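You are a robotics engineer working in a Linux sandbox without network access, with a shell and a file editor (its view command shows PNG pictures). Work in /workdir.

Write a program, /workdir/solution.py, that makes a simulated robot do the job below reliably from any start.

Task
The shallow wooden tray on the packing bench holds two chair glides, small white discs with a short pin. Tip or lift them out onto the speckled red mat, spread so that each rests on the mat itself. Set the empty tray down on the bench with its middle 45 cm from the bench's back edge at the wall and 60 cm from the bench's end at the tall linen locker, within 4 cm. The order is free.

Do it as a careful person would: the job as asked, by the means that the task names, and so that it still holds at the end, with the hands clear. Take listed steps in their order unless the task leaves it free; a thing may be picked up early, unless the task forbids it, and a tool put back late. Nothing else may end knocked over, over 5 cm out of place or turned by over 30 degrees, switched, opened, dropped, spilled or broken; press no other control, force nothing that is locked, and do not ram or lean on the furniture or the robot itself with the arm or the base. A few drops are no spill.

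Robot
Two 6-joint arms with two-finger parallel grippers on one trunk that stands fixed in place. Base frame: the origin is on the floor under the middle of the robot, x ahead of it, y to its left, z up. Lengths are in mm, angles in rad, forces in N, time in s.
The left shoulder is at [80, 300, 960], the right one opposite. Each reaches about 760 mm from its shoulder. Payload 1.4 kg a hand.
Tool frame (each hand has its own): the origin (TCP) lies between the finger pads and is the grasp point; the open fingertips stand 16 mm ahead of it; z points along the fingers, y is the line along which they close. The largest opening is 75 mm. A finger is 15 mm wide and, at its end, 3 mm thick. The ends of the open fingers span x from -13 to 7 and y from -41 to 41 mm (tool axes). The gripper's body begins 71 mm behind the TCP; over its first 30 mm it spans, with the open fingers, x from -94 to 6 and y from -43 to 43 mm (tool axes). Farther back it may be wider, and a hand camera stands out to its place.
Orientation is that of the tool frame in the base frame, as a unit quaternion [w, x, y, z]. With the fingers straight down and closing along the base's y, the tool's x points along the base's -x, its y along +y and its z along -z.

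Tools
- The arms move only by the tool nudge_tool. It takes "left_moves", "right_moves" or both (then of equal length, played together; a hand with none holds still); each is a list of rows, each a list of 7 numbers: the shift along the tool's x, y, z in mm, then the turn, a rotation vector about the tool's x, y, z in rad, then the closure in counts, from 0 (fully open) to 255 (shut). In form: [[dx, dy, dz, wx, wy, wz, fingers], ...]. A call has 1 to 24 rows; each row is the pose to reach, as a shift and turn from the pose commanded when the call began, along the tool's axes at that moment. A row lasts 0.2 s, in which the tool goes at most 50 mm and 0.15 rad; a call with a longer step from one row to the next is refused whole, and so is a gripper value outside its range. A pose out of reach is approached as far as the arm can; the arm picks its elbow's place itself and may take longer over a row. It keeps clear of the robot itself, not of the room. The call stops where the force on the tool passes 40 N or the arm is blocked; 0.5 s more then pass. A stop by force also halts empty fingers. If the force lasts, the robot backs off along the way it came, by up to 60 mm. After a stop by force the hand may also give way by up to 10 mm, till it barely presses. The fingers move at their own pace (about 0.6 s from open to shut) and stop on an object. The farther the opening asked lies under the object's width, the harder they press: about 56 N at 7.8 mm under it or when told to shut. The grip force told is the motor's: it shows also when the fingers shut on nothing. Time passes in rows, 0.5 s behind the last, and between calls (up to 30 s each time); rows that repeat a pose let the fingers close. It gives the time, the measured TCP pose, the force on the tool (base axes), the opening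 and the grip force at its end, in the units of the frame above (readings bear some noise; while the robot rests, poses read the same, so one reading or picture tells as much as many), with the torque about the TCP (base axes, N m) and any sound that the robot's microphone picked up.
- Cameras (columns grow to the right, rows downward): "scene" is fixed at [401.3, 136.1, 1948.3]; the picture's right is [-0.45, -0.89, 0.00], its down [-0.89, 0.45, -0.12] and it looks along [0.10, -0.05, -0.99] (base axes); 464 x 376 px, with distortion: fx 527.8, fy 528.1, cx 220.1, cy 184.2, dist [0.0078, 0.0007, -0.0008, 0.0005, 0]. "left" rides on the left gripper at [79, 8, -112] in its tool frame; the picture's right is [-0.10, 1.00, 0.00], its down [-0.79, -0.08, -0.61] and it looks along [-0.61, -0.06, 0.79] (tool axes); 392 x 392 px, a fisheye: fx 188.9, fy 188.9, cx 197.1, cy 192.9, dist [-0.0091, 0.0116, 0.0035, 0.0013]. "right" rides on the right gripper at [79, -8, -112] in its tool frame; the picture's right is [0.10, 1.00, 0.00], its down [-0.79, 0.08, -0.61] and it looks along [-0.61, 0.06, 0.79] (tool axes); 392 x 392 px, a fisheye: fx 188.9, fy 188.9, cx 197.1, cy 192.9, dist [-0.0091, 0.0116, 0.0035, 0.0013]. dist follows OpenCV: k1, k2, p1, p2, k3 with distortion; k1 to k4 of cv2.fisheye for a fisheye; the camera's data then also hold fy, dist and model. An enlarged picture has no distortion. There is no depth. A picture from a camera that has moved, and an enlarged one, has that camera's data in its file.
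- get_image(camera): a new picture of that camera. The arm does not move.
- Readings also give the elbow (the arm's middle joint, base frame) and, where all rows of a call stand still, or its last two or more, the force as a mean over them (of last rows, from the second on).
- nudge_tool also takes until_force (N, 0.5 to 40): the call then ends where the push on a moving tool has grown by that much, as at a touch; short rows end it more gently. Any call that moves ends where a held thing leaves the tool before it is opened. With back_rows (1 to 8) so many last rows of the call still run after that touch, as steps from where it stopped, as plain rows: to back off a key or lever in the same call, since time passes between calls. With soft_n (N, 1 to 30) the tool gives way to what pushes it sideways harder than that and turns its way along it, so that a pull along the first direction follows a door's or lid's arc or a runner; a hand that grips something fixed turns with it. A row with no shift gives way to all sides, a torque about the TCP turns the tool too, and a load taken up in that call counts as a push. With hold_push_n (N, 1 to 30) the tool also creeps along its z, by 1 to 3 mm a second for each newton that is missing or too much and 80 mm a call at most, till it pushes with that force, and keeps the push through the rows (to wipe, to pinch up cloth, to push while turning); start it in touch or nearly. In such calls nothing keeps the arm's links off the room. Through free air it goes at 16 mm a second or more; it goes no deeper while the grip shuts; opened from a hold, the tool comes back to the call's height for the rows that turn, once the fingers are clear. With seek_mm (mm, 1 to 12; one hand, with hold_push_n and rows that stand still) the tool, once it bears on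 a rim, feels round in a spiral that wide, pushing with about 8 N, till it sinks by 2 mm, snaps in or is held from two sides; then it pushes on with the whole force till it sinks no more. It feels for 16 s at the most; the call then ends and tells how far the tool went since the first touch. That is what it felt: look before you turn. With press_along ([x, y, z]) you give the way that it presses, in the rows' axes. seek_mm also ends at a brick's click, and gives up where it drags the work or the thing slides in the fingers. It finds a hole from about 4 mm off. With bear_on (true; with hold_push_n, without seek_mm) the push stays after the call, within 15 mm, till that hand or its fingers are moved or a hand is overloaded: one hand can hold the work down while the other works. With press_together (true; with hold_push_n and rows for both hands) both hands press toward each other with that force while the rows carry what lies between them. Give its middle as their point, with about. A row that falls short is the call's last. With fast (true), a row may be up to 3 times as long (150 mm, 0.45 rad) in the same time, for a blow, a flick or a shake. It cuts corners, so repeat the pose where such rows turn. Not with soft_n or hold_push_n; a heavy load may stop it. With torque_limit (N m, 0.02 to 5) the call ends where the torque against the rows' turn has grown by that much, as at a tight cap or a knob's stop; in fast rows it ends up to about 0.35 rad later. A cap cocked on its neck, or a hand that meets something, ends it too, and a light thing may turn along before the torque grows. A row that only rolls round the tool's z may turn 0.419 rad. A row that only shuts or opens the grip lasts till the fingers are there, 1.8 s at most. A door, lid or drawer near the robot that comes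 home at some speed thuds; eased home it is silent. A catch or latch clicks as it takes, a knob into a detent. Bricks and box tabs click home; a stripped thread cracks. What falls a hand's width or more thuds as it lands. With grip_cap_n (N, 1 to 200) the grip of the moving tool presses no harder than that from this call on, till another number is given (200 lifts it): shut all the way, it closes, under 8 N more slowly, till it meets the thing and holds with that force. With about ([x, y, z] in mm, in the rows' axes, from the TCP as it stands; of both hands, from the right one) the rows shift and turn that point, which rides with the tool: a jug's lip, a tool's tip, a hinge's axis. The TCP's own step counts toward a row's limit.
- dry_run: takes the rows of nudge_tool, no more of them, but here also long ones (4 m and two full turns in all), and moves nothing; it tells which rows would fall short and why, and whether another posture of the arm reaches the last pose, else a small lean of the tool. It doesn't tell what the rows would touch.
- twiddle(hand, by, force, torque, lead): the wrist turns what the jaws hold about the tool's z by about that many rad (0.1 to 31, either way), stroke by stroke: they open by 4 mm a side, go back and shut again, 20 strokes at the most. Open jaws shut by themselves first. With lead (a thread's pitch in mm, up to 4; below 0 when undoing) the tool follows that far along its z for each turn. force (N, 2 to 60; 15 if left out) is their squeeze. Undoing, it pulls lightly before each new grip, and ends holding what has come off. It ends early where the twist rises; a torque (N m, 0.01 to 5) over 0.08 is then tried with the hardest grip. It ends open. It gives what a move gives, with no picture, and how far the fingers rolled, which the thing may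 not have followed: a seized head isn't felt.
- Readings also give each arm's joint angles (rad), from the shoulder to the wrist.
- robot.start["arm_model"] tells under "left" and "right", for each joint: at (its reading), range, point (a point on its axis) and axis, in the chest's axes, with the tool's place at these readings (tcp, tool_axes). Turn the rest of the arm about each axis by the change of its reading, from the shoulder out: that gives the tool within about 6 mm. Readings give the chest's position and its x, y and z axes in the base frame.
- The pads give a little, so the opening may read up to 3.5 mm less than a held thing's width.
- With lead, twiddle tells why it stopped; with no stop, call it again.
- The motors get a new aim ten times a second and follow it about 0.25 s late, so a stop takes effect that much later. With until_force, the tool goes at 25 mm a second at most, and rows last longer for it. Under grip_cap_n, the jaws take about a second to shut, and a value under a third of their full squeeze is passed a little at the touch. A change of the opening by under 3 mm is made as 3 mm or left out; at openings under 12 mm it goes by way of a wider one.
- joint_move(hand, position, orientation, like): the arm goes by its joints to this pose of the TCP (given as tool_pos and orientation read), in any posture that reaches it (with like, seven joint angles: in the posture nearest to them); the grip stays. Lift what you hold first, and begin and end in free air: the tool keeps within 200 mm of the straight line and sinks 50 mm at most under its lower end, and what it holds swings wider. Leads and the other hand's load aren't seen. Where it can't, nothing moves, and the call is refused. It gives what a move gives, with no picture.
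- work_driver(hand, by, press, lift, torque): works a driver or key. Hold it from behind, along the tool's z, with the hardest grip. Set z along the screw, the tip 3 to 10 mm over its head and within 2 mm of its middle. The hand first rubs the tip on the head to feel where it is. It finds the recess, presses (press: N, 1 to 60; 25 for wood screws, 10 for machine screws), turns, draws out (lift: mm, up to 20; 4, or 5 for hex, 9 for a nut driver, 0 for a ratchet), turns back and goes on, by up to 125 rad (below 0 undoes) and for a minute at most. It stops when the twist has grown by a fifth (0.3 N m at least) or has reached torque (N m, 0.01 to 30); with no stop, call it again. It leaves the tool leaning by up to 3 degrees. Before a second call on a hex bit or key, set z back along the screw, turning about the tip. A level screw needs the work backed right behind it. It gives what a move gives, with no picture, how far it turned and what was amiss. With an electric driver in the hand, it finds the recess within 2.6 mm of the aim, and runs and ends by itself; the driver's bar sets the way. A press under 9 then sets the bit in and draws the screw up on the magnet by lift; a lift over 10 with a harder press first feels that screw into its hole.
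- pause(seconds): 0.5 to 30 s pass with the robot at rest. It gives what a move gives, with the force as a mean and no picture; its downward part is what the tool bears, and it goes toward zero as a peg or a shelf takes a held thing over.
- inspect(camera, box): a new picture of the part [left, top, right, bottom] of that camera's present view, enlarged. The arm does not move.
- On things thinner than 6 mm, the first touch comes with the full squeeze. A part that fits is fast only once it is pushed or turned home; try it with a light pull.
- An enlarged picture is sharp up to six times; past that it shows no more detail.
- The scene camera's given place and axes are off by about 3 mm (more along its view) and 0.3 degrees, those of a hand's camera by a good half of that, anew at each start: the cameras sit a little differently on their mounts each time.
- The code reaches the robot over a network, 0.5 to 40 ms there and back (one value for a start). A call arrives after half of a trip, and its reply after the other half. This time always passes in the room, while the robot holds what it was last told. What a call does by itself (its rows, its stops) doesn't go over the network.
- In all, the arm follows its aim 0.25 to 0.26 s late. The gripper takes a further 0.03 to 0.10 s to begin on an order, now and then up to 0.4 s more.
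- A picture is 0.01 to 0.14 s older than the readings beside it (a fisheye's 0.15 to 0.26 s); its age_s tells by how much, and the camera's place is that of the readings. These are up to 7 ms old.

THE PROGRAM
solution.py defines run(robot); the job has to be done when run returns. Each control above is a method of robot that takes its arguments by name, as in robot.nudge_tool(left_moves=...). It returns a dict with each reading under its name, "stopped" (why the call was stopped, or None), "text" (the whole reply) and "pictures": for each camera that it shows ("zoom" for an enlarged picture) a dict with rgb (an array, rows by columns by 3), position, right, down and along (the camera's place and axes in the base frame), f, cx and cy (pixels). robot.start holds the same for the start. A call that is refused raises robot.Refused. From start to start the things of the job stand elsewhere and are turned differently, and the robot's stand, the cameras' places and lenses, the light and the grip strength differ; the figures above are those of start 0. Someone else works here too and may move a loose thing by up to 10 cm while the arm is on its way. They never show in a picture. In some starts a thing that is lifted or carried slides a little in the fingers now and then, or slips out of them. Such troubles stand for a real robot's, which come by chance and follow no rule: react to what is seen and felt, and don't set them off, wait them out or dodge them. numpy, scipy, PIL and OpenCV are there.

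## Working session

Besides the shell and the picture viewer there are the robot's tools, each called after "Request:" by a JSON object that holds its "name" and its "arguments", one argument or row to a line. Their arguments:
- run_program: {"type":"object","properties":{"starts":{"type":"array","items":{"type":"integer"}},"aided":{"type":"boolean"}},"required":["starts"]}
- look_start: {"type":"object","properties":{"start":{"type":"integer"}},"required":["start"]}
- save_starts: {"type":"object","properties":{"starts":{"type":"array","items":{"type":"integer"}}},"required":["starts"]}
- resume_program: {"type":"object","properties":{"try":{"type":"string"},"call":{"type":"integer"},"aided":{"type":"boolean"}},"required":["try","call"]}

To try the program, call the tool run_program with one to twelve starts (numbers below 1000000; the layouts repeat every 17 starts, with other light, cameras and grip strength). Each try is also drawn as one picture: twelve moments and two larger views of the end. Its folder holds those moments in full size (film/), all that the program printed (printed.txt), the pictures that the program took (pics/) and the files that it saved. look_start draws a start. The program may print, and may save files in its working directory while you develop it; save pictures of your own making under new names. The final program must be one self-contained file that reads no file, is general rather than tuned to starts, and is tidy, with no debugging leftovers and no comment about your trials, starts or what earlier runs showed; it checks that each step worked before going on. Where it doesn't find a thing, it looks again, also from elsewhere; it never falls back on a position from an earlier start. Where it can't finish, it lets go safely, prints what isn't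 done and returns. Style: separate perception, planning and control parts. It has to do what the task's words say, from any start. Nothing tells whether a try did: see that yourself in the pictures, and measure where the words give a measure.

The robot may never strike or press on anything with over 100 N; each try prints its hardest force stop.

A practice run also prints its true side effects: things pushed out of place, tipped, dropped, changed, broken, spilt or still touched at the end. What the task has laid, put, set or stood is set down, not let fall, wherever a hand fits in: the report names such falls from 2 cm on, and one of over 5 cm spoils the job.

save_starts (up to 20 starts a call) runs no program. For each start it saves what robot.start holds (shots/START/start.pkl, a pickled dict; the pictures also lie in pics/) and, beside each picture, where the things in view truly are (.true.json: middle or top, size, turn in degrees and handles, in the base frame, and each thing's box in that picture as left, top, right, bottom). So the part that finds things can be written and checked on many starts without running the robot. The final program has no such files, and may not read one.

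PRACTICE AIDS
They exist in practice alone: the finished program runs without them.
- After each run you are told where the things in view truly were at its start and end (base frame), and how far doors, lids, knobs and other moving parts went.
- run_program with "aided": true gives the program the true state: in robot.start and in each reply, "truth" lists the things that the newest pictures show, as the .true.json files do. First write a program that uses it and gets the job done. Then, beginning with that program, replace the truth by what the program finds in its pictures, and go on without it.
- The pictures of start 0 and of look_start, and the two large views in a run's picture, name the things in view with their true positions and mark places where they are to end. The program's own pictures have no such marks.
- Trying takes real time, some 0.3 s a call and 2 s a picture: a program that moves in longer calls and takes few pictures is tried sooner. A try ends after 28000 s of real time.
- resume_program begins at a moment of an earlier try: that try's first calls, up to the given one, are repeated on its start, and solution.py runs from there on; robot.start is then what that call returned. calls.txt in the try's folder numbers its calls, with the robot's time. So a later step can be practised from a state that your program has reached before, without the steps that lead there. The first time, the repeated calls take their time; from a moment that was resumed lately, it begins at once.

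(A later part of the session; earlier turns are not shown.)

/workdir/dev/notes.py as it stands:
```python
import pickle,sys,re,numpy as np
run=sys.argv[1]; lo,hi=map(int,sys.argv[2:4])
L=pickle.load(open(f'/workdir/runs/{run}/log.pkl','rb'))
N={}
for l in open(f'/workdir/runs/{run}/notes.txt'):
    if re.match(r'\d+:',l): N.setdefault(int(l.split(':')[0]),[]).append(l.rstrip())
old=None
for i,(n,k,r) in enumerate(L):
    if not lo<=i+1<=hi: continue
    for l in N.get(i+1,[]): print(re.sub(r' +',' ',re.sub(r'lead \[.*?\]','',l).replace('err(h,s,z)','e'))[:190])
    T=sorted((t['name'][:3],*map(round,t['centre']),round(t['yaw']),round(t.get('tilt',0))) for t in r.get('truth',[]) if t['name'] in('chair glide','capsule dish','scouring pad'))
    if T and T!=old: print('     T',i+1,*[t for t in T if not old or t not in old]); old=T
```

Request:
{"name": "run_program", "arguments": {
  "starts": [264,55,56],
  "aided": true
}}

```text
start 264: the program ran to its end; ended at 166 s after 129 calls; force stops 0; side effects: none; picture: runs/025_start264/film.png
truly, at the start (base frame, mm): chair glide middle [600.0, 188.0, 871.0], turned 90.0 degrees; scouring pad middle [562.0, -7.0, 865.0], turned -18.0 degrees; chair glide middle [600.0, 128.0, 871.0], turned 90.0 degrees; capsule dish middle [600.0, 158.0, 869.0], turned 90.0 degrees; packing bench top [570.0, 150.0, 860.0], turned -90.0 degrees; rechargeable battery middle [513.0, -202.0, 871.0], turned -90.0 degrees; rechargeable battery middle [532.0, -202.0, 871.0], turned -90.0 degrees; battery tray middle [540.0, -202.0, 867.0], turned -90.0 degrees; rechargeable battery middle [551.0, -202.0, 871.0], turned -90.0 degrees; rechargeable battery middle [570.0, -202.0, 871.0], turned -90.0 degrees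; battery test key middle [635.0, -197.0, 880.0], slid to -0.0 (shut 0.0, open 2.0); battery tester middle [653.0, -162.0, 874.0], turned -90.0 degrees; tablet drawer middle [655.0, 370.0, 727.0], slid to 0.0 (shut 0.0, open 330.0); tester contact spring middle [672.0, -138.0, 884.0], slid to -0.0 (shut 0.0, open 4.0); refill beaker middle [560.0, 600.0, 900.0], turned -90.0 degrees; bag sealer middle [722.0, 420.0, 902.0], turned -90.0 degrees
truly, at the end (base frame, mm): chair glide middle [576.0, 1.0, 876.0], turned 77.0 degrees; scouring pad middle [562.0, -8.0, 864.0], turned -19.0 degrees; chair glide middle [529.0, 19.0, 876.0], turned 80.0 degrees; capsule dish middle [540.0, 272.0, 869.0], turned 91.0 degrees; packing bench top [570.0, 150.0, 860.0], turned -90.0 degrees; rechargeable battery middle [513.0, -202.0, 871.0], turned -90.0 degrees; rechargeable battery middle [532.0, -202.0, 871.0], turned -90.0 degrees; battery tray middle [540.0, -202.0, 867.0], turned -90.0 degrees; rechargeable battery middle [551.0, -202.0, 871.0], turned -90.0 degrees; rechargeable battery middle [570.0, -202.0, 871.0], turned -90.0 degrees; battery test key middle [635.0, -197.0, 880.0], slid to -0.0 (shut 0.0, open 2.0); refill beaker middle [560.0, 600.0, 900.0], turned -90.0 degrees; battery tester middle [653.0, -162.0, 874.0], turned -90.0 degrees; linen locker door middle [568.0, -660.0, 955.0], turned to 0.0 degrees (shut 0.0, open 88.0)
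truly, parts that move: battery test key slides from 0 (shut) to 2 (open) mm: -0 at the start, -0 to -0 on the way, -0 at the end; tablet drawer slides from 0 (shut) to 330 (open) mm: 0 at the start, 0 to 0 on the way, 0 at the end; tester contact spring slides from 0 (shut) to 4 (open) mm: -0 at the start, -0 to -0 on the way, -0 at the end; soap drawer slides from 0 (shut) to 330 (open) mm: -0 at the start, -0 to -0 on the way, -0 at the end; linen locker door turns from 0 (shut) to 88 (open) degrees: 0 at the start, 0 to 0 on the way, 0 at the end; sealer arm turns from -32 (shut) to 0 (open) degrees: -32 at the start, -32 to -32 on the way, -32 at the end; seal time dial turns from 0 (shut) to 200 (open) degrees: 0 at the start, 0 to 0 on the way, 0 at the end; charge key slides from 0 (shut) to 2 (open) mm: -0 at the start, -0 to -0 on the way, -0 at the end
48 Trouble: induced drop 3
81 Trouble: the glide is no longer under the fingers
130 Done.

start 55: the program ran to its end; ended at 127 s after 129 calls; force stops 0; side effects: none; picture: runs/025_start55/film.png
truly, at the start (base frame, mm): chair glide middle [650.0, 59.0, 871.0], turned 90.0 degrees; scouring pad middle [613.0, -122.0, 865.0], turned -177.0 degrees; chair glide middle [650.0, -1.0, 871.0], turned 90.0 degrees; capsule dish middle [650.0, 29.0, 869.0], turned 90.0 degrees; packing bench top [620.0, 100.0, 860.0], turned -90.0 degrees; rechargeable battery middle [563.0, -331.0, 871.0], turned -90.0 degrees; rechargeable battery middle [582.0, -331.0, 871.0], turned -90.0 degrees; battery tray middle [590.0, -331.0, 867.0], turned -90.0 degrees; rechargeable battery middle [601.0, -331.0, 871.0], turned -90.0 degrees; rechargeable battery middle [620.0, -331.0, 871.0],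 turned -90.0 degrees; battery test key middle [685.0, -326.0, 880.0], slid to -0.0 (shut 0.0, open 2.0); battery tester middle [703.0, -291.0, 874.0], turned -90.0 degrees; refill beaker middle [610.0, 550.0, 900.0], turned -90.0 degrees; tablet drawer middle [705.0, 320.0, 727.0], slid to 0.0 (shut 0.0, open 330.0); soap drawer middle [705.0, -140.0, 727.0], slid to -0.0 (shut 0.0, open 330.0); bag sealer middle [772.0, 370.0, 902.0], turned -90.0 degrees
truly, at the end (base frame, mm): chair glide middle [571.0, -108.0, 876.0], turned 71.0 degrees; scouring pad middle [613.0, -122.0, 865.0], turned -177.0 degrees; chair glide middle [674.0, -20.0, 871.0], turned 91.0 degrees; capsule dish middle [650.0, 29.0, 869.0], turned 90.0 degrees; packing bench top [620.0, 100.0, 860.0], turned -90.0 degrees; rechargeable battery middle [563.0, -331.0, 871.0], turned -90.0 degrees; rechargeable battery middle [582.0, -331.0, 871.0], turned -90.0 degrees; battery tray middle [590.0, -331.0, 867.0], turned -90.0 degrees; rechargeable battery middle [601.0, -331.0, 871.0], turned -90.0 degrees; rechargeable battery middle [620.0, -331.0, 871.0], turned -90.0 degrees; refill beaker middle [610.0, 550.0, 900.0], turned -90.0 degrees; battery test key middle [685.0, -326.0, 880.0], slid to -0.0 (shut 0.0, open 2.0); battery tester middle [703.0, -291.0, 874.0], turned -90.0 degrees
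truly, parts that move: battery test key slides from 0 (shut) to 2 (open) mm: -0 at the start, -0 to -0 on the way, -0 at the end; tablet drawer slides from 0 (shut) to 330 (open) mm: 0 at the start, 0 to 0 on the way, 0 at the end; soap drawer slides from 0 (shut) to 330 (open) mm: -0 at the start, -0 to -0 on the way, -0 at the end; sealer arm turns from -32 (shut) to 0 (open) degrees: -32 at the start, -32 to -32 on the way, -32 at the end; seal time dial turns from 0 (shut) to 200 (open) degrees: 0 at the start, 0 to 0 on the way, 0 at the end; charge key slides from 0 (shut) to 2 (open) mm: -0 at the start, -0 to -0 on the way, -0 at the end
47 Trouble: the fingers missed the glide
55 Trouble: a glide lies out of reach
80 Trouble: a glide lies out of reach
84 Trouble: a glide lies out of reach
88 Trouble: a glide lies out of reach
92 Trouble: a glide lies out of reach
96 Trouble: a glide lies out of reach
100 Trouble: a glide lies out of reach
104 Trouble: a glide lies out of reach
108 Trouble: a glide lies out of reach
112 Trouble: a glide lies out of reach
116 Trouble: a glide lies out of reach
120 Trouble: a glide lies out of reach
124 Trouble: a glide lies out of reach
128 Trouble: a glide lies out of reach
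130 Not done: 1 of the glides not on the mat; the tray is not in its place

start 56: the program ran to its end; ended at 281 s after 213 calls; force stops 0; side effects: glide spare tipped; picture: runs/025_start56/film.png
truly, at the start (base frame, mm): chair glide middle [600.0, 68.0, 871.0], turned 90.0 degrees; scouring pad middle [609.0, -158.0, 865.0], turned 179.0 degrees; chair glide middle [600.0, 8.0, 871.0], turned 90.0 degrees; capsule dish middle [600.0, 38.0, 869.0], turned 90.0 degrees; packing bench top [570.0, 100.0, 860.0], turned -90.0 degrees; rechargeable battery middle [532.0, -322.0, 871.0], turned -90.0 degrees; battery tray middle [540.0, -322.0, 867.0], turned -90.0 degrees; rechargeable battery middle [551.0, -322.0, 871.0], turned -90.0 degrees; rechargeable battery middle [570.0, -322.0, 871.0], turned -90.0 degrees; battery test key middle [635.0, -317.0, 880.0], slid to -0.0 (shut 0.0, open 2.0); battery tester middle [653.0, -282.0, 874.0], turned -90.0 degrees; tester contact spring middle [672.0, -258.0, 884.0], slid to -0.0 (shut 0.0, open 4.0); refill beaker middle [560.0, 550.0, 900.0], turned -90.0 degrees; tablet drawer middle [655.0, 320.0, 727.0], slid to 0.0 (shut 0.0, open 330.0); soap drawer middle [655.0, -140.0, 727.0], slid to -0.0 (shut 0.0, open 330.0); bag sealer middle [722.0, 370.0, 902.0], turned -90.0 degrees
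truly, at the end (base frame, mm): chair glide middle [571.0, -160.0, 876.0], turned 75.0 degrees; scouring pad middle [611.0, -163.0, 864.0], turned 178.0 degrees; chair glide middle [603.0, -161.0, 876.0], turned -126.0 degrees; capsule dish middle [535.0, 218.0, 869.0], turned 90.0 degrees; packing bench top [570.0, 100.0, 860.0], turned -90.0 degrees; rechargeable battery middle [513.0, -322.0, 871.0], turned -90.0 degrees; rechargeable battery middle [532.0, -322.0, 871.0], turned -90.0 degrees; battery tray middle [540.0, -322.0, 867.0], turned -90.0 degrees; rechargeable battery middle [551.0, -322.0, 871.0], turned -90.0 degrees; rechargeable battery middle [570.0, -322.0, 871.0], turned -90.0 degrees; refill beaker middle [560.0, 550.0, 900.0], turned -90.0 degrees; battery test key middle [635.0, -317.0, 880.0], slid to -0.0 (shut 0.0, open 2.0); battery tester middle [653.0, -282.0, 874.0], turned -90.0 degrees; tester contact spring middle [672.0, -258.0, 884.0], slid to -0.0 (shut 0.0, open 4.0)
truly, parts that move: battery test key slides from 0 (shut) to 2 (open) mm: -0 at the start, -0 to -0 on the way, -0 at the end; tester contact spring slides from 0 (shut) to 4 (open) mm: -0 at the start, -0 to -0 on the way, -0 at the end; tablet drawer slides from 0 (shut) to 330 (open) mm: 0 at the start, 0 to 0 on the way, 0 at the end; soap drawer slides from 0 (shut) to 330 (open) mm: -0 at the start, -0 to -0 on the way, -0 at the end; sealer arm turns from -32 (shut) to 0 (open) degrees: -32 at the start, -32 to -32 on the way, -32 at the end; seal time dial turns from 0 (shut) to 200 (open) degrees: 0 at the start, 0 to 0 on the way, 0 at the end; charge key slides from 0 (shut) to 2 (open) mm: -0 at the start, -0 to -0 on the way, -0 at the end; refill drawer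 slides from 0 (shut) to 330 (open) mm: 0 at the start, 0 to 0 on the way, 0 at the end
51 Trouble: induced drop 0
70 Trouble: a finger came down on something
88 Trouble: the glide is no longer under the fingers
145 Trouble: the fingers missed the glide
214 Done.
```

```bash
cd /workdir/dev && python result.py 025 | grep -v "out of reach" | cut -c1-260; python notes.py 025_start55 17 56 | cut -c1-200; grep survey ../runs/025_start55/notes.txt
```

```text
025_start55 L4 left 50,left 50 | tray [  50. -201.] yaw 90 gl 34/876 -49/871 | touch 2.8 | w 0.0 6.8 | shift | calls 130
      47: PRINT Trouble: the fingers missed the glide
      130: PRINT Not done: 1 of the glides not on the mat; the tray is not in its place
025_start56 L5 right 40,right 40,right 47,right 44,right 40,right 40,Tl35 | tray [-15. -12.] yaw 90 gl 35/876 48/876 | touch 18.3 -3.5 6.4 -3.0 7.1 2.5 7.3 -1.7 | w 6.7 6.8 2.5 4.2 2.5 | shift 11.0 | calls 214
      51: PRINT Trouble: induced drop 0
      70: PRINT Trouble: a finger came down on something
      88: PRINT Trouble: the glide is no longer under the fingers
      145: PRINT Trouble: the fingers missed the glide
025_start264 L9 left 40,left 40,left 40,left 40,Tl35 | tray [-10.  -8.] yaw 91 gl 37/876 35/876 | touch 1.5 0.1 1.3 3.1 0.3 | w 6.7 6.4 6.4 2.5 | shift 3.8 | calls 130
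      48: PRINT Trouble: induced drop 3
      81: PRINT Trouble: the glide is no longer under the fingers
     T 17 ('cap', 650, 29, 869, 90, 0) ('cha', 650, -1, 871, 90, 0) ('cha', 650, 59, 871, 90, 0) ('sco', 613, -122, 865, -177, 0)
18: survey goal [596.7 224.6 863. ] {'left fingers': array([-2.2, -1.4, 0.8]), 'right fingers': array([-1.3, -0.8, 1.5]), 'front': array([522.1, 0. , 31.1]), 'back': array([1047.1]), 'end': 
21: look left True mat [ 612.4 -126.1 3. ] tray [647.1 28. -91. ] gl [649. 57.8 867. ] [648.2 -0.2 867. ] [ 724.3 -262. 863. ] E [ 0.8 2.1 0.6 4.5 6.2 -4.2]
26: look right True mat [ 611.7 -128.6 3. ] tray [645.6 21. -90. ] gl [648.1 49.9 867. ] [647.9 -10.3 867. ] [ 731.3 -257.5 863. ] E [ 0.4 -0.2 -4.5 2.4 -3.3 -5.4]
31: look left True mat [ 612.7 -125.7 3.6] tray [647.1 27.5 -91. ] gl [648. 58.4 867. ] [650.1 -2.6 867. ] [ 722.8 -260.3 863. ] E [ 0.4 2.5 1.1 4.4 5.6 -5.2]
32: PLAN left 50 [650.1 -2.6 867. ] [ 571.8 -113.2 872. ] True
33: move l [623.5 11.1 967. ] e [1. 0.9 0.7] w 15.1 J3 0.90
34: look left True mat [ 612.7 -127.2 3. ] tray [647.1 27.5 -91. ] gl [649. 54. 867.] [648. -6. 867.] [ 774.6 -103.3 863. ] E [0.3 2.6 1.2 7.4 3.4 3.1]
35: fit [648. -6. 867.] -> [649.7 -5.7 868.3] [ 0.1 -0.6] 60.0
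36: move l [649.7 -5.7 897. ] e [-1.2 -0.6 -0. ] w 15.1 J3 0.86
     T 36 ('cha', 674, -20, 871, 91, 0)
38: track [649.7 -5.7 867. ] -> [653. -11.9 873.5] [3.4 2.4] 26.0
39: move l [653. -11.9 903.5] e [-0.3 0.1 -0.9] w 15.1 J3 0.77
41: track [653. -11.9 873.5] -> [656.7 -14.3 872.8] [5.5 2.4] 31.0
42: move l [656.7 -14.3 902.8] e [-1. -0.2 -1. ] w 15.1 J3 0.72
44: track [656.7 -14.3 872.8] -> [659.5 -16.5 871.7] [6.1 1.8] 33.5
45: move l [659.5 -16.5 881.7] e [-1.2 -0. -7.7] T w 15.1 J3 0.74
47: opening 0.0 -> 0.0 grip 5.5
47: PRINT Trouble: the fingers missed the glide
49: opening 36.0 -> 36.0 grip 0.2
50: move l [654.1 -13.6 908. ] e [-1.1 0. -0.5] w 36.0 J3 0.69
51: move l [608.9 10.3 973. ] e [-1.6 -0.9 -3.8] w 36.0 J3 0.98
54: look left True mat [ 612.4 -125. 3.4] tray [647.1 29. -91. ] gl [650.2 59.9 867. ] [672.6 -19.8 867. ] [ 722.1 -257.9 863. ] E [ 0.6 2.4 1.3 5.5 5.5 -5.9]
55: PRINT Trouble: a glide lies out of reach
18: survey goal [596.7 224.6 863. ] {'left fingers': array([-2.2, -1.4,  0.8]), 'right fingers': array([-1.3, -0.8,  1.5]), 'front': array([522.1,   0. ,  31.1]), 'back': array([1047.1]), 'end': array([-376.5])}
```

```bash
cd /workdir/dev && python notes.py 025_start56 49 150 | grep -v "move l .* e .* w [0-9.]* J3" | cut -c1-170 | head -70
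```

```text
     T 49 ('cap', 600, 38, 869, 90, 0) ('cha', 600, 68, 871, 90, 0) ('cha', 613, -60, 867, -160, 121) ('sco', 609, -158, 865, 179, 0)
50: opening 30.0 -> 29.6 grip 0.0
     T 50 ('cha', 605, -57, 867, 174, 121)
51: PRINT Trouble: induced drop 0
52: move r [555.5 -56.1 976.5] e [ 1.8 -0.4 2.1] w 29.6 J3 1.26
57: look left True mat [ 611.9 -153.6 -1.1] tray [600.4 45. -90. ] gl [601. 75.8 870.5] [610.7 -51.2 866.5] [ 649.7 -284.9 866.5] E [ 1.3 0.1 0. -2.3 10.1 -12.5]
58: fit [610.7 -51.2 866.5] -> [610.8 -47.9 865.5] [ 6.8 -58.1] 55.0
59: PLAN right 40 [610.7 -51.2 866.5] [ 571.7 -167.9 875.5] True
63: move r [583.4 -63.6 966.5] e [ 1.9 -1.1 0.5] w 15.0 J3 1.15
64: look right True mat [ 611.6 -153.9 -1.1] tray [600.4 45. -90. ] gl [ 686.5 -241.7 866.5] [600.6 67.8 870.5] [611. -49.8 866.5] E [-1.2 3.7 -1.2 2.3 -4.4 3.3]
65: fit [611. -49.8 866.5] -> [608.9 -47.9 865.1] [118.9 -1.4] 52.5
66: move r [608.9 -47.9 896.5] e [-2.1 -0. -0.5] w 35.9 J3 1.13
68: track [608.9 -47.9 866.5] -> [609.3 -46.5 866.2] [121.8 3.3] 47.0
69: move r [609.3 -46.5 872.2] e [ 6.1 -1.1 18.4] T w 35.9 J3 1.16
     T 69 ('cap', 603, 40, 869, 91, 0) ('cha', 602, 70, 871, 91, 0)
70: move r [608.9 -46.7 871.2] e [ 9.6 -0.5 19.3] T w 35.9 J3 1.17
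70: touch above 18.3
70: PRINT Trouble: a finger came down on something
     T 70 ('cha', 603, 70, 871, 91, 0)
71: move r [613.3 -45.2 911.5] e [-1.8 -0.6 -0.2] w 35.9 J3 1.16
72: move r [566.4 -67.4 976.5] e [ 1.6 -0.4 0.5] w 35.9 J3 1.30
77: look left True mat [ 611.9 -153. -0.9] tray [603.4 47.5 -90. ] gl [605.5 78.3 870.5] [611.6 -52.5 866.5] [ 677.9 -246.8 866.5] E [ 1.3 0.1 0. -3.1 10.3 -12.5]
78: fit [611.6 -52.5 866.5] -> [611.1 -47.4 865.4] [ 6.7 -56.6] 56.0
79: PLAN right 47 [605.5 78.3 870.5] [ 571.7 -167.4 875.5] True
83: move r [580.9 61.2 970.5] e [-0.1 -0.2 -0.4] w 16.7 J3 0.83
84: look right False mat [ 611.9 -153. -0.9] tray [603.4 47.5 -90. ] gl [607.5 78.8 870.5] [615.4 -47.8 866.5] E [-1.2 3.7 -1.2 1.4 -4.3 2.4]
85: fit [607.5 78.8 870.5] -> [602.8 76.9 875.4] [ 0.8 -1.3] 69.5
86: move r [602.8 76.9 900.5] e [-0.5 1. 2.8] w 16.7 J3 0.81
     T 86 ('cha', 613, 14, 871, 90, 0)
88: track [602.8 76.9 870.5] -> [602.8 76.9 870.5] [ 0.8 -1.3] 0.0
88: PRINT Trouble: the glide is no longer under the fingers
89: move r [560.8 48.9 976.5] e [1.8 0.7 0.5] w 16.7 J3 1.01
94: look left True mat [ 612.1 -152.9 -1.2] tray [603.4 47.5 -90. ] gl [615.1 20.3 870.5] [610.2 -50.4 866.5] E [ 1.3 0.1 0. -3. 10.2 -13.3]
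95: fit [610.2 -50.4 866.5] -> [610.9 -47. 865.8] [ 6.7 -56.3] 53.5
96: PLAN right 44 [615.1 20.3 870.5] [ 571.8 -167.1 875.5] True
100: move r [589.1 5.3 970.5] e [-0.5 -0.6 -1.2] w 16.7 J3 0.92
101: look right False mat [ 612.1 -152.9 -1.2] tray [603.4 47.5 -90. ] gl [610.3 16.9 870.5] [609.2 -48. 866.5] E [-1.2 3.7 -1.2 5.2 -4.3 5.5]
102: fit [610.3 16.9 870.5] -> [611.8 18.4 870.8] [ 0.5 -1.1] 68.0
103: move r [611.8 18.4 900.5] e [-2.5 1. -2. ] w 16.7 J3 0.94
105: track [611.8 18.4 870.5] -> [612.7 20. 868.3] [ 0.5 -1. ] 50.0
106: move r [612.7 20. 898.3] e [-1.3 1.2 -0.9] w 16.7 J3 0.94
108: track [612.7 20. 868.3] -> [613.4 20.7 868.4] [ 0.5 -1. ] 49.5
109: move r [613.4 20.7 878.4] e [-1.2 -0.6 0.2] T w 16.7 J3 0.99
     T 110 ('cha', 612, 17, 872, 90, 0)
111: opening 0.0 -> 6.8 grip 22.1
112: move r [614.4 20.5 908.5] e [ 1.8 -0.2 7. ] w 6.8 J3 0.87
     T 112 ('cha', 613, 18, 906, 90, 1)
113: move r [614.4 20.5 908.5] e [-0.1 -1. -2.5] w 6.8 J3 0.89
     T 113 ('cha', 612, 16, 898, 90, 0)
114: move r [ 571.8 -167.1 908.5] e [-1.5 0.9 -0.5] w 6.8 J3 1.69
     T 114 ('cha', 567, -164, 902, 75, 0)
115: look right False mat [ 612.1 -152.9 -1.2] tray [603.4 47.5 -90. ] gl [609. -55.6 866.5] [ 625.2 -150.2 875.5] E [-1.2 3.7 -1.2 5.5 -4.3 5.8]
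116: move r [ 570.3 -167.5 882.5] e [-1.2 -1. -1.2] T w 6.8 J3 1.75
     T 116 ('cha', 567, -166, 877, 75, 0)
117: move r [ 568.9 -167.9 879.5] e [2.1 1.6 1.5] T w 6.8 J3 1.76
     T 117 ('cha', 568, -166, 876, 75, 0) ('sco', 609, -158, 864, 179, 0)
118: move r [ 567.4 -168.2 876.5] e [3.4 1.1 5.5] T w 6.8 J3 1.77
118: touch above -3.5
120: opening 15.0 -> 14.8 grip 0.0
121: move r [ 565.6 -167.6 911.5] e [0.6 0.1 0.3] w 14.8 J3 1.74
     T 121 ('sco', 609, -158, 865, 179, 0)
122: move r [ 517.8 -180. 976.5] e [2.1 0.3 1.7] w 14.8 J3 1.79
127: look left True mat [ 612. -152.6 -1. ] tray [603.9 47.5 -90. ] gl [612. -49.7 866.5] [ 571.4 -159.7 875.5] [ 673.3 -239.1 866.5] E [ 1.3 -0. 0. -2. 10.5 -12.4]
128: fit [612. -49.7 866.5] -> [610.9 -47. 865.5] [ 6.3 -56.5] 54.5
129: PLAN right 40 [612. -49.7 866.5] [ 622. -152.8 875.5] True
133: move r [584.6 -62.1 966.5] e [-0.6 -1.9 -0.7] w 14.8 J3 1.06
134: look right True mat [ 611.8 -154.2 -1.1] tray [603.9 47.5 -90. ] gl [ 569.6 -162.2 875.5] [ 684.9 -241.4 866.5] [610.4 -50.6 866.5] E [-1.3 3.6 -1.1 2.4 -5. 3. ]
135: fit [610.4 -50.6 866.5] -> [607.4 -49. 866.6] [120.7 3.4] 53.0
136: move r [607.4 -49. 896.5] e [-2.6 0.2 -1.6] w 35.9 J3 1.13
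138: track [607.4 -49. 866.5] -> [608.5 -47.2 865.6] [121.4 3. ] 46.5
```

```bash
cd /workdir; wc -l src/*; cat src/a_head.py src/e_plan.py
```

```text
  118 src/a_head.py
  123 src/b_view.py
  246 src/c_survey.py
  331 src/d_things.py
  195 src/e_plan.py
  144 src/f_control.py
  224 src/g_job.py
   46 src/z_debug.py
 1427 total
"""Lift the two chair glides out of the tray onto the red mat, then set the tray at its place.

Lengths are in mm and angles in rad; poses are 4 x 4 matrices in the base frame.
"""
from dataclasses import dataclass

import cv2
import numpy as np
from scipy import ndimage
from scipy.optimize import least_squares
from scipy.spatial.transform import Rotation

# The job: where the tray's middle belongs.
FROM_BACK_EDGE = 450.0
FROM_LOCKER_END = 600.0
GLIDE_COUNT = 2

# Sizes of the things.
MAT_SIZE = np.array([150.0, 100.0])
MAT_HEIGHT, MAT_BEVEL = 9.0, 0.85
TRAY_SIZE = np.array([150.0, 100.0])
TRAY_HEIGHT, TRAY_FLOOR, TRAY_WALL, TRAY_TAPER = 18.0, 4.0, 3.0, 2.5
DISC_RADIUS, DISC_HEIGHT = 10.0, 5.0
PIN_RADIUS, PIN_MIDDLE, GLIDE_HEIGHT = 4.0, 10.0, 15.0
GLIDE_FILLET = 1.0
GLIDE_MIDDLE = 10.0                    # above the bench, roughly, wherever a glide lies
LEANING = 0.7                          # tilt of a glide that leans on the mat's edge
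TIPPED_OVER = 2.1                      # tilt of a glide that lies on its disc's edge and its pin

# First guesses for the bench, which the survey refines.
USUAL_BENCH_HEIGHT, USUAL_TOP_THICKNESS = 860.0, 35.0
WORK_AREA = ((380.0, 820.0), (-450.0, 500.0))

HANDS = ("left", "right")
UP = np.array([0.0, 0.0, 1.0])


class Trouble(Exception):
    """A step did not work."""


# ---------------------------------------------------------------------------------------------
# Geometry
# ---------------------------------------------------------------------------------------------

def make_pose(rotation=None, position=(0.0, 0.0, 0.0)):
    pose = np.eye(4)
    if rotation is not None:
        pose[:3, :3] = rotation
    pose[:3, 3] = position
    return pose


def turn(vector):
    """Rotation matrix of a rotation vector."""
    return cv2.Rodrigues(np.asarray(vector, float))[0]


def turn_between(start, end):
    """Rotation vector, in the axes of start, that leads to end."""
    return Rotation.from_matrix(start[:3, :3].T @ end[:3, :3]).as_rotvec()


def small_pose(values):
    """Pose of a rotation vector followed by a shift."""
    return make_pose(turn(values[:3]), values[3:])


def flat_pose(place, height):
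    """Pose of a thing that lies level at place = (x, y, yaw)."""
    return make_pose(turn(place[2] * UP), (place[0], place[1], height))


def transform(pose, points):
    return np.asarray(points, float) @ pose[:3, :3].T + pose[:3, 3]


def shifted(pose, shift):
    return make_pose(pose[:3, :3], pose[:3, 3] + shift)


def unit(vectors):
    return vectors / (np.linalg.norm(vectors, axis=-1, keepdims=True) + 1e-12)


def direction(yaw):
    return np.array([np.cos(yaw), np.sin(yaw), 0.0])


def wrap(angle, period=2 * np.pi):
    return (angle + period / 2) % period - period / 2


def inset(place, size, point):
    """How far a point lies inside the rectangle at place; negative outside of it."""
    local = (np.asarray(point)[..., :2] - place[:2]) @ turn(place[2] * UP)[:2, :2]
    return (size / 2 - np.abs(local)).min(axis=-1)


def rectangle_points(place, size, height, shares):
    """Points on the four sides of a rectangle, with each one's outward direction."""
    points, outward = [], []
    for axis in (0, 1):
        for sign in (-1.0, 1.0):
            normal, along = sign * np.eye(3)[axis], np.eye(3)[1 - axis]
            points.append(normal * size[axis] / 2 + np.outer(shares, along) * size[1 - axis] / 2)
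            outward.append(np.tile(normal, (len(shares), 1)))
    pose = flat_pose(place, height)
    return transform(pose, np.vstack(points)), np.vstack(outward) @ pose[:3, :3].T


def plane_grid(centre, yaw, half_size, step, height):
    """Level grid of points whose first index runs along yaw."""
    axes = [np.arange(-round(half / step), round(half / step) + 1) * step for half in half_size]
    first, second = np.meshgrid(*axes, indexing="ij")
    local = np.stack([first, second, np.zeros_like(first)], axis=-1)
    return transform(flat_pose((centre[0], centre[1], yaw), height), local)



# ---------------------------------------------------------------------------------------------
# Planning
# ---------------------------------------------------------------------------------------------

PADS = make_pose(position=(2.5, 0.0, 12.5))    # where the pads grip, in the tool's frame
PADS_OVER_TIPS = 5.0                           # height of that point over the fingers' ends
PITCHES = np.radians([40, 44, 47, 50])         # leaning farther, the hand's camera hangs too low
STRAIGHTEST_ELBOW = 0.42
REACH_TO_SPARE = 12.0
GLIDE_LIFT, TRAY_LIFT = 28.0, 16.0
MAT_MARGIN, GLIDE_SPACING = 20.0, 36.0
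GOAL_LEEWAY = 12.0                             # spent on keeping the tray clear of other things


def hand_pose(position, heading, pitch):
    """Fingers that close sideways and lean from straight down toward heading by pitch."""
    return make_pose(turn(heading * UP) @ turn([0.0, -pitch, 0.0]) @ np.diag([-1.0, 1.0, -1.0]),
                     position)


class Kinematics:
    """An arm's geometry, and the error between its tool's pose as read and as it truly is."""

    def __init__(self, start, hand, state):
        model, chest = start["arm_model"][hand], np.array(start["chest position"])
        self.hand, self.state = hand, state
        self.moving = np.linalg.norm(model["axis"], axis=1) > 0
        self.axes = unit(np.array(model["axis"])[self.moving])
        self.points = np.array(model["point"])[self.moving] + chest
        self.rest = np.array(model["at"])[self.moving]
        self.low, self.high = np.array(model["range"])[self.moving].T
        self.low[2] = STRAIGHTEST_ELBOW
        self.tool = make_pose(np.array(model["tool_axes"]).T, np.array(model["tcp"]) + chest)

    def forward(self, joints):
        """The tool's pose, and how each joint shifts and turns it."""
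        chain, axes, points = np.eye(4), [], []
        for axis, point, angle in zip(self.axes, self.points, joints - self.rest):
            axes.append(chain[:3, :3] @ axis)
            points.append(transform(chain, point))
            rotation = turn(axis * angle)
            chain = chain @ make_pose(rotation, point - rotation @ point)
        pose = chain @ self.tool
        return pose, np.hstack([np.cross(axes, pose[:3, 3] - points), 200 * np.array(axes)]).T

    def solve(self, target, joints):
        """The joint angles near the given ones that bring the tool to a pose, or None."""
        for _ in range(20):
            pose, jacobian = self.forward(joints)
            error = np.append(target[:3, 3] - pose[:3, 3],
                              200 * pose[:3, :3] @ turn_between(pose, target))
            if np.linalg.norm(error) < 0.1:
                return joints
            change = np.linalg.solve(jacobian.T @ jacobian + np.eye(6), jacobian.T @ error)
            joints = np.clip(joints + change / max(1.0, np.abs(change).max() / 0.4),
                             self.low, self.high)
        return None

    def pads_at(self, tool):
        error, fingers = self.state[self.hand], self.state[self.hand + " fingers"]
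        return tool @ small_pose(error) @ shifted(PADS, fingers)

    def tool_for(self, pads):
        return pads @ np.linalg.inv(self.pads_at(np.eye(4)))

    def distance(self, points):
        return np.linalg.norm((points - self.points[0])[..., :2], axis=-1)

    def bearing(self, point):
        x, y, _ = point - self.points[0]
        return np.arctan2(y, x)

    def facing(self, point, pitch):
        """The pose of the pads at a point, with the hand in line with the arm."""
        return hand_pose(point, self.bearing(point), pitch)

    def reaches(self, pads, lift, spare=REACH_TO_SPARE):
        """Whether the pads get to a pose and to lift above it, with some reach to spare."""
        farthest = shifted(pads, spare * direction(self.bearing(pads[:3, 3])) + lift * UP)
        return self.solve(self.tool_for(farthest), self.rest) is not None


@dataclass
class GlideMove:
    hand: str
    pitch: float
    heading: float         # of the hand where it picks the glide up
    source: np.ndarray
    target: np.ndarray
    to_mat: bool


@dataclass
class TrayMove:
    hand: str
    grip: np.ndarray       # pose of the pads in the tray's frame
    stops: list            # places of the tray, from where it stands to its goal


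def mat_spots(layout, others):
    """Places for a glide on the mat, away from its edge and from other glides, best first."""
    spots = plane_grid(layout.mat, layout.mat[2], MAT_SIZE / 2 - MAT_MARGIN, 5.0,
                       layout.height + MAT_HEIGHT).reshape(-1, 3)
    margin = np.minimum(inset(layout.mat, MAT_SIZE, spots), layout.behind_front(spots))
    spacing = np.full(len(spots), np.inf)
    for other in others:
        spacing = np.minimum(spacing, np.linalg.norm((spots - other)[:, :2], axis=1))
    quality = np.minimum(margin - MAT_MARGIN, spacing - GLIDE_SPACING)
    return spots[quality > -0.1], np.minimum(quality[quality > -0.1], 15.0)


def best_spot(arm, pitch, spots, quality, spare=REACH_TO_SPARE):
    """Index of the best spot in reach, of equally good ones the nearest, or None."""
    distance, too_far = arm.distance(spots), np.inf
    for index in np.argsort(0.01 * distance - quality):
        if distance[index] < too_far:
            if arm.reaches(arm.facing(spots[index] + PIN_MIDDLE * UP, pitch), GLIDE_LIFT, spare):
                return index
            too_far = distance[index] - 1.0
    return None


def handover_spots(layout, room, arms):
    """Free places on the bench, rated by how near they are to both arms."""
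    spots = plane_grid(layout.mat, 0.0, (200, 250), 10.0, layout.height).reshape(-1, 3)
    free = np.min([room.around(spots), layout.behind_front(spots),
                   -inset(layout.tray, TRAY_SIZE, spots)], axis=0) > 32.0
    return spots[free], -np.max([arm.distance(spots[free]) for arm in arms], axis=0)


def pick_heading(layout, glide, arm, pitch):
    """The hand's heading for a glide, or None if it is out of reach. Next to a wall of the tray
    the hand turns square to it, as far as the arm allows, so that both fingers fit in."""
    bearing = arm.bearing(glide)
    cramped = abs(inset(layout.tray, TRAY_SIZE, glide)) < 2 * DISC_RADIUS
    for share in (1.0, 0.5, 0.0) if cramped else (0.0,):
        heading = bearing + share * wrap(layout.tray[2] - bearing, np.pi / 2)
        if arm.reaches(hand_pose(glide + PIN_MIDDLE * UP, heading, pitch), GLIDE_LIFT):
            return heading
    return None


def plan_glide(layout, room, glide, others, arms):
    """How a glide gets to the mat, or first to a place where the other hand takes it over."""
    for to_mat in (True, False):
        spots, quality = mat_spots(layout, others) if to_mat else handover_spots(layout, room, arms)
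        options = []
        for arm in arms:
            for pitch in PITCHES:
                index = best_spot(arm, pitch, spots, quality)
                heading = pick_heading(layout, glide, arm, pitch)
                if index is not None and heading is not None:
                    move = GlideMove(arm.hand, pitch, heading, glide, spots[index], to_mat)
                    options.append((quality[index] - 0.6 * np.degrees(pitch), move))
        if options:
            return max(options, key=lambda option: option[0])[1]
    raise Trouble("a glide lies out of reach")


def tray_goal(state):
    """Where the job wants the tray's middle."""
    return transform(bench_pose(state), (state["back"][0] - FROM_BACK_EDGE,
                                         state["end"][0] + FROM_LOCKER_END, 0.0))


def tray_stops(layout, room, goal):
    """The tray's way to the roomiest place close to the goal: first across the bench, then along
    it, with its long side along the front edge."""
    yaw = layout.tray[2] + wrap(layout.front[1] + np.pi / 2 - layout.tray[2], np.pi)
    offsets = np.arange(-GOAL_LEEWAY, GOAL_LEEWAY + 1, 3.0)
    places = (goal[0], goal[1], yaw) + np.outer(offsets, direction(layout.front[1]))
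    rims = np.array([rectangle_points(place, TRAY_SIZE, layout.height, np.linspace(-1, 1, 15))[0]
                     for place in places])
    clearance = np.minimum(room.around(rims), layout.behind_front(rims) + 12.0).min(axis=1)
    end = places[(np.minimum(clearance, 30.0) - 0.3 * np.abs(offsets)).argmax()]
    along = direction(layout.front[1] + np.pi / 2)
    return [layout.tray, end + along * (along @ (layout.tray - end)), end]


def plan_tray(layout, room, goal, arms):
    """Pinch one of the tray's short walls, as near to its middle as an arm can."""
    stops = tray_stops(layout, room, goal)
    forward = np.sign(wrap(layout.front[1] - stops[-1][2]))
    for off_middle in (0.0, 15.0, 30.0):
        for pitch in (np.radians(35), *PITCHES):
            for arm in arms:
                side = forward * np.sign(-arm.points[0][1])
                point = (side * (TRAY_SIZE[0] - TRAY_WALL) / 2, -forward * off_middle,
                         TRAY_FLOOR + PADS_OVER_TIPS)
                grip = hand_pose(point, forward * np.pi / 2, pitch)
                if all(arm.reaches(flat_pose(stop, layout.height) @ grip, 30.0) for stop in stops):
                    return TrayMove(arm.hand, grip, stops)
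    raise Trouble("the tray stands out of reach")
```

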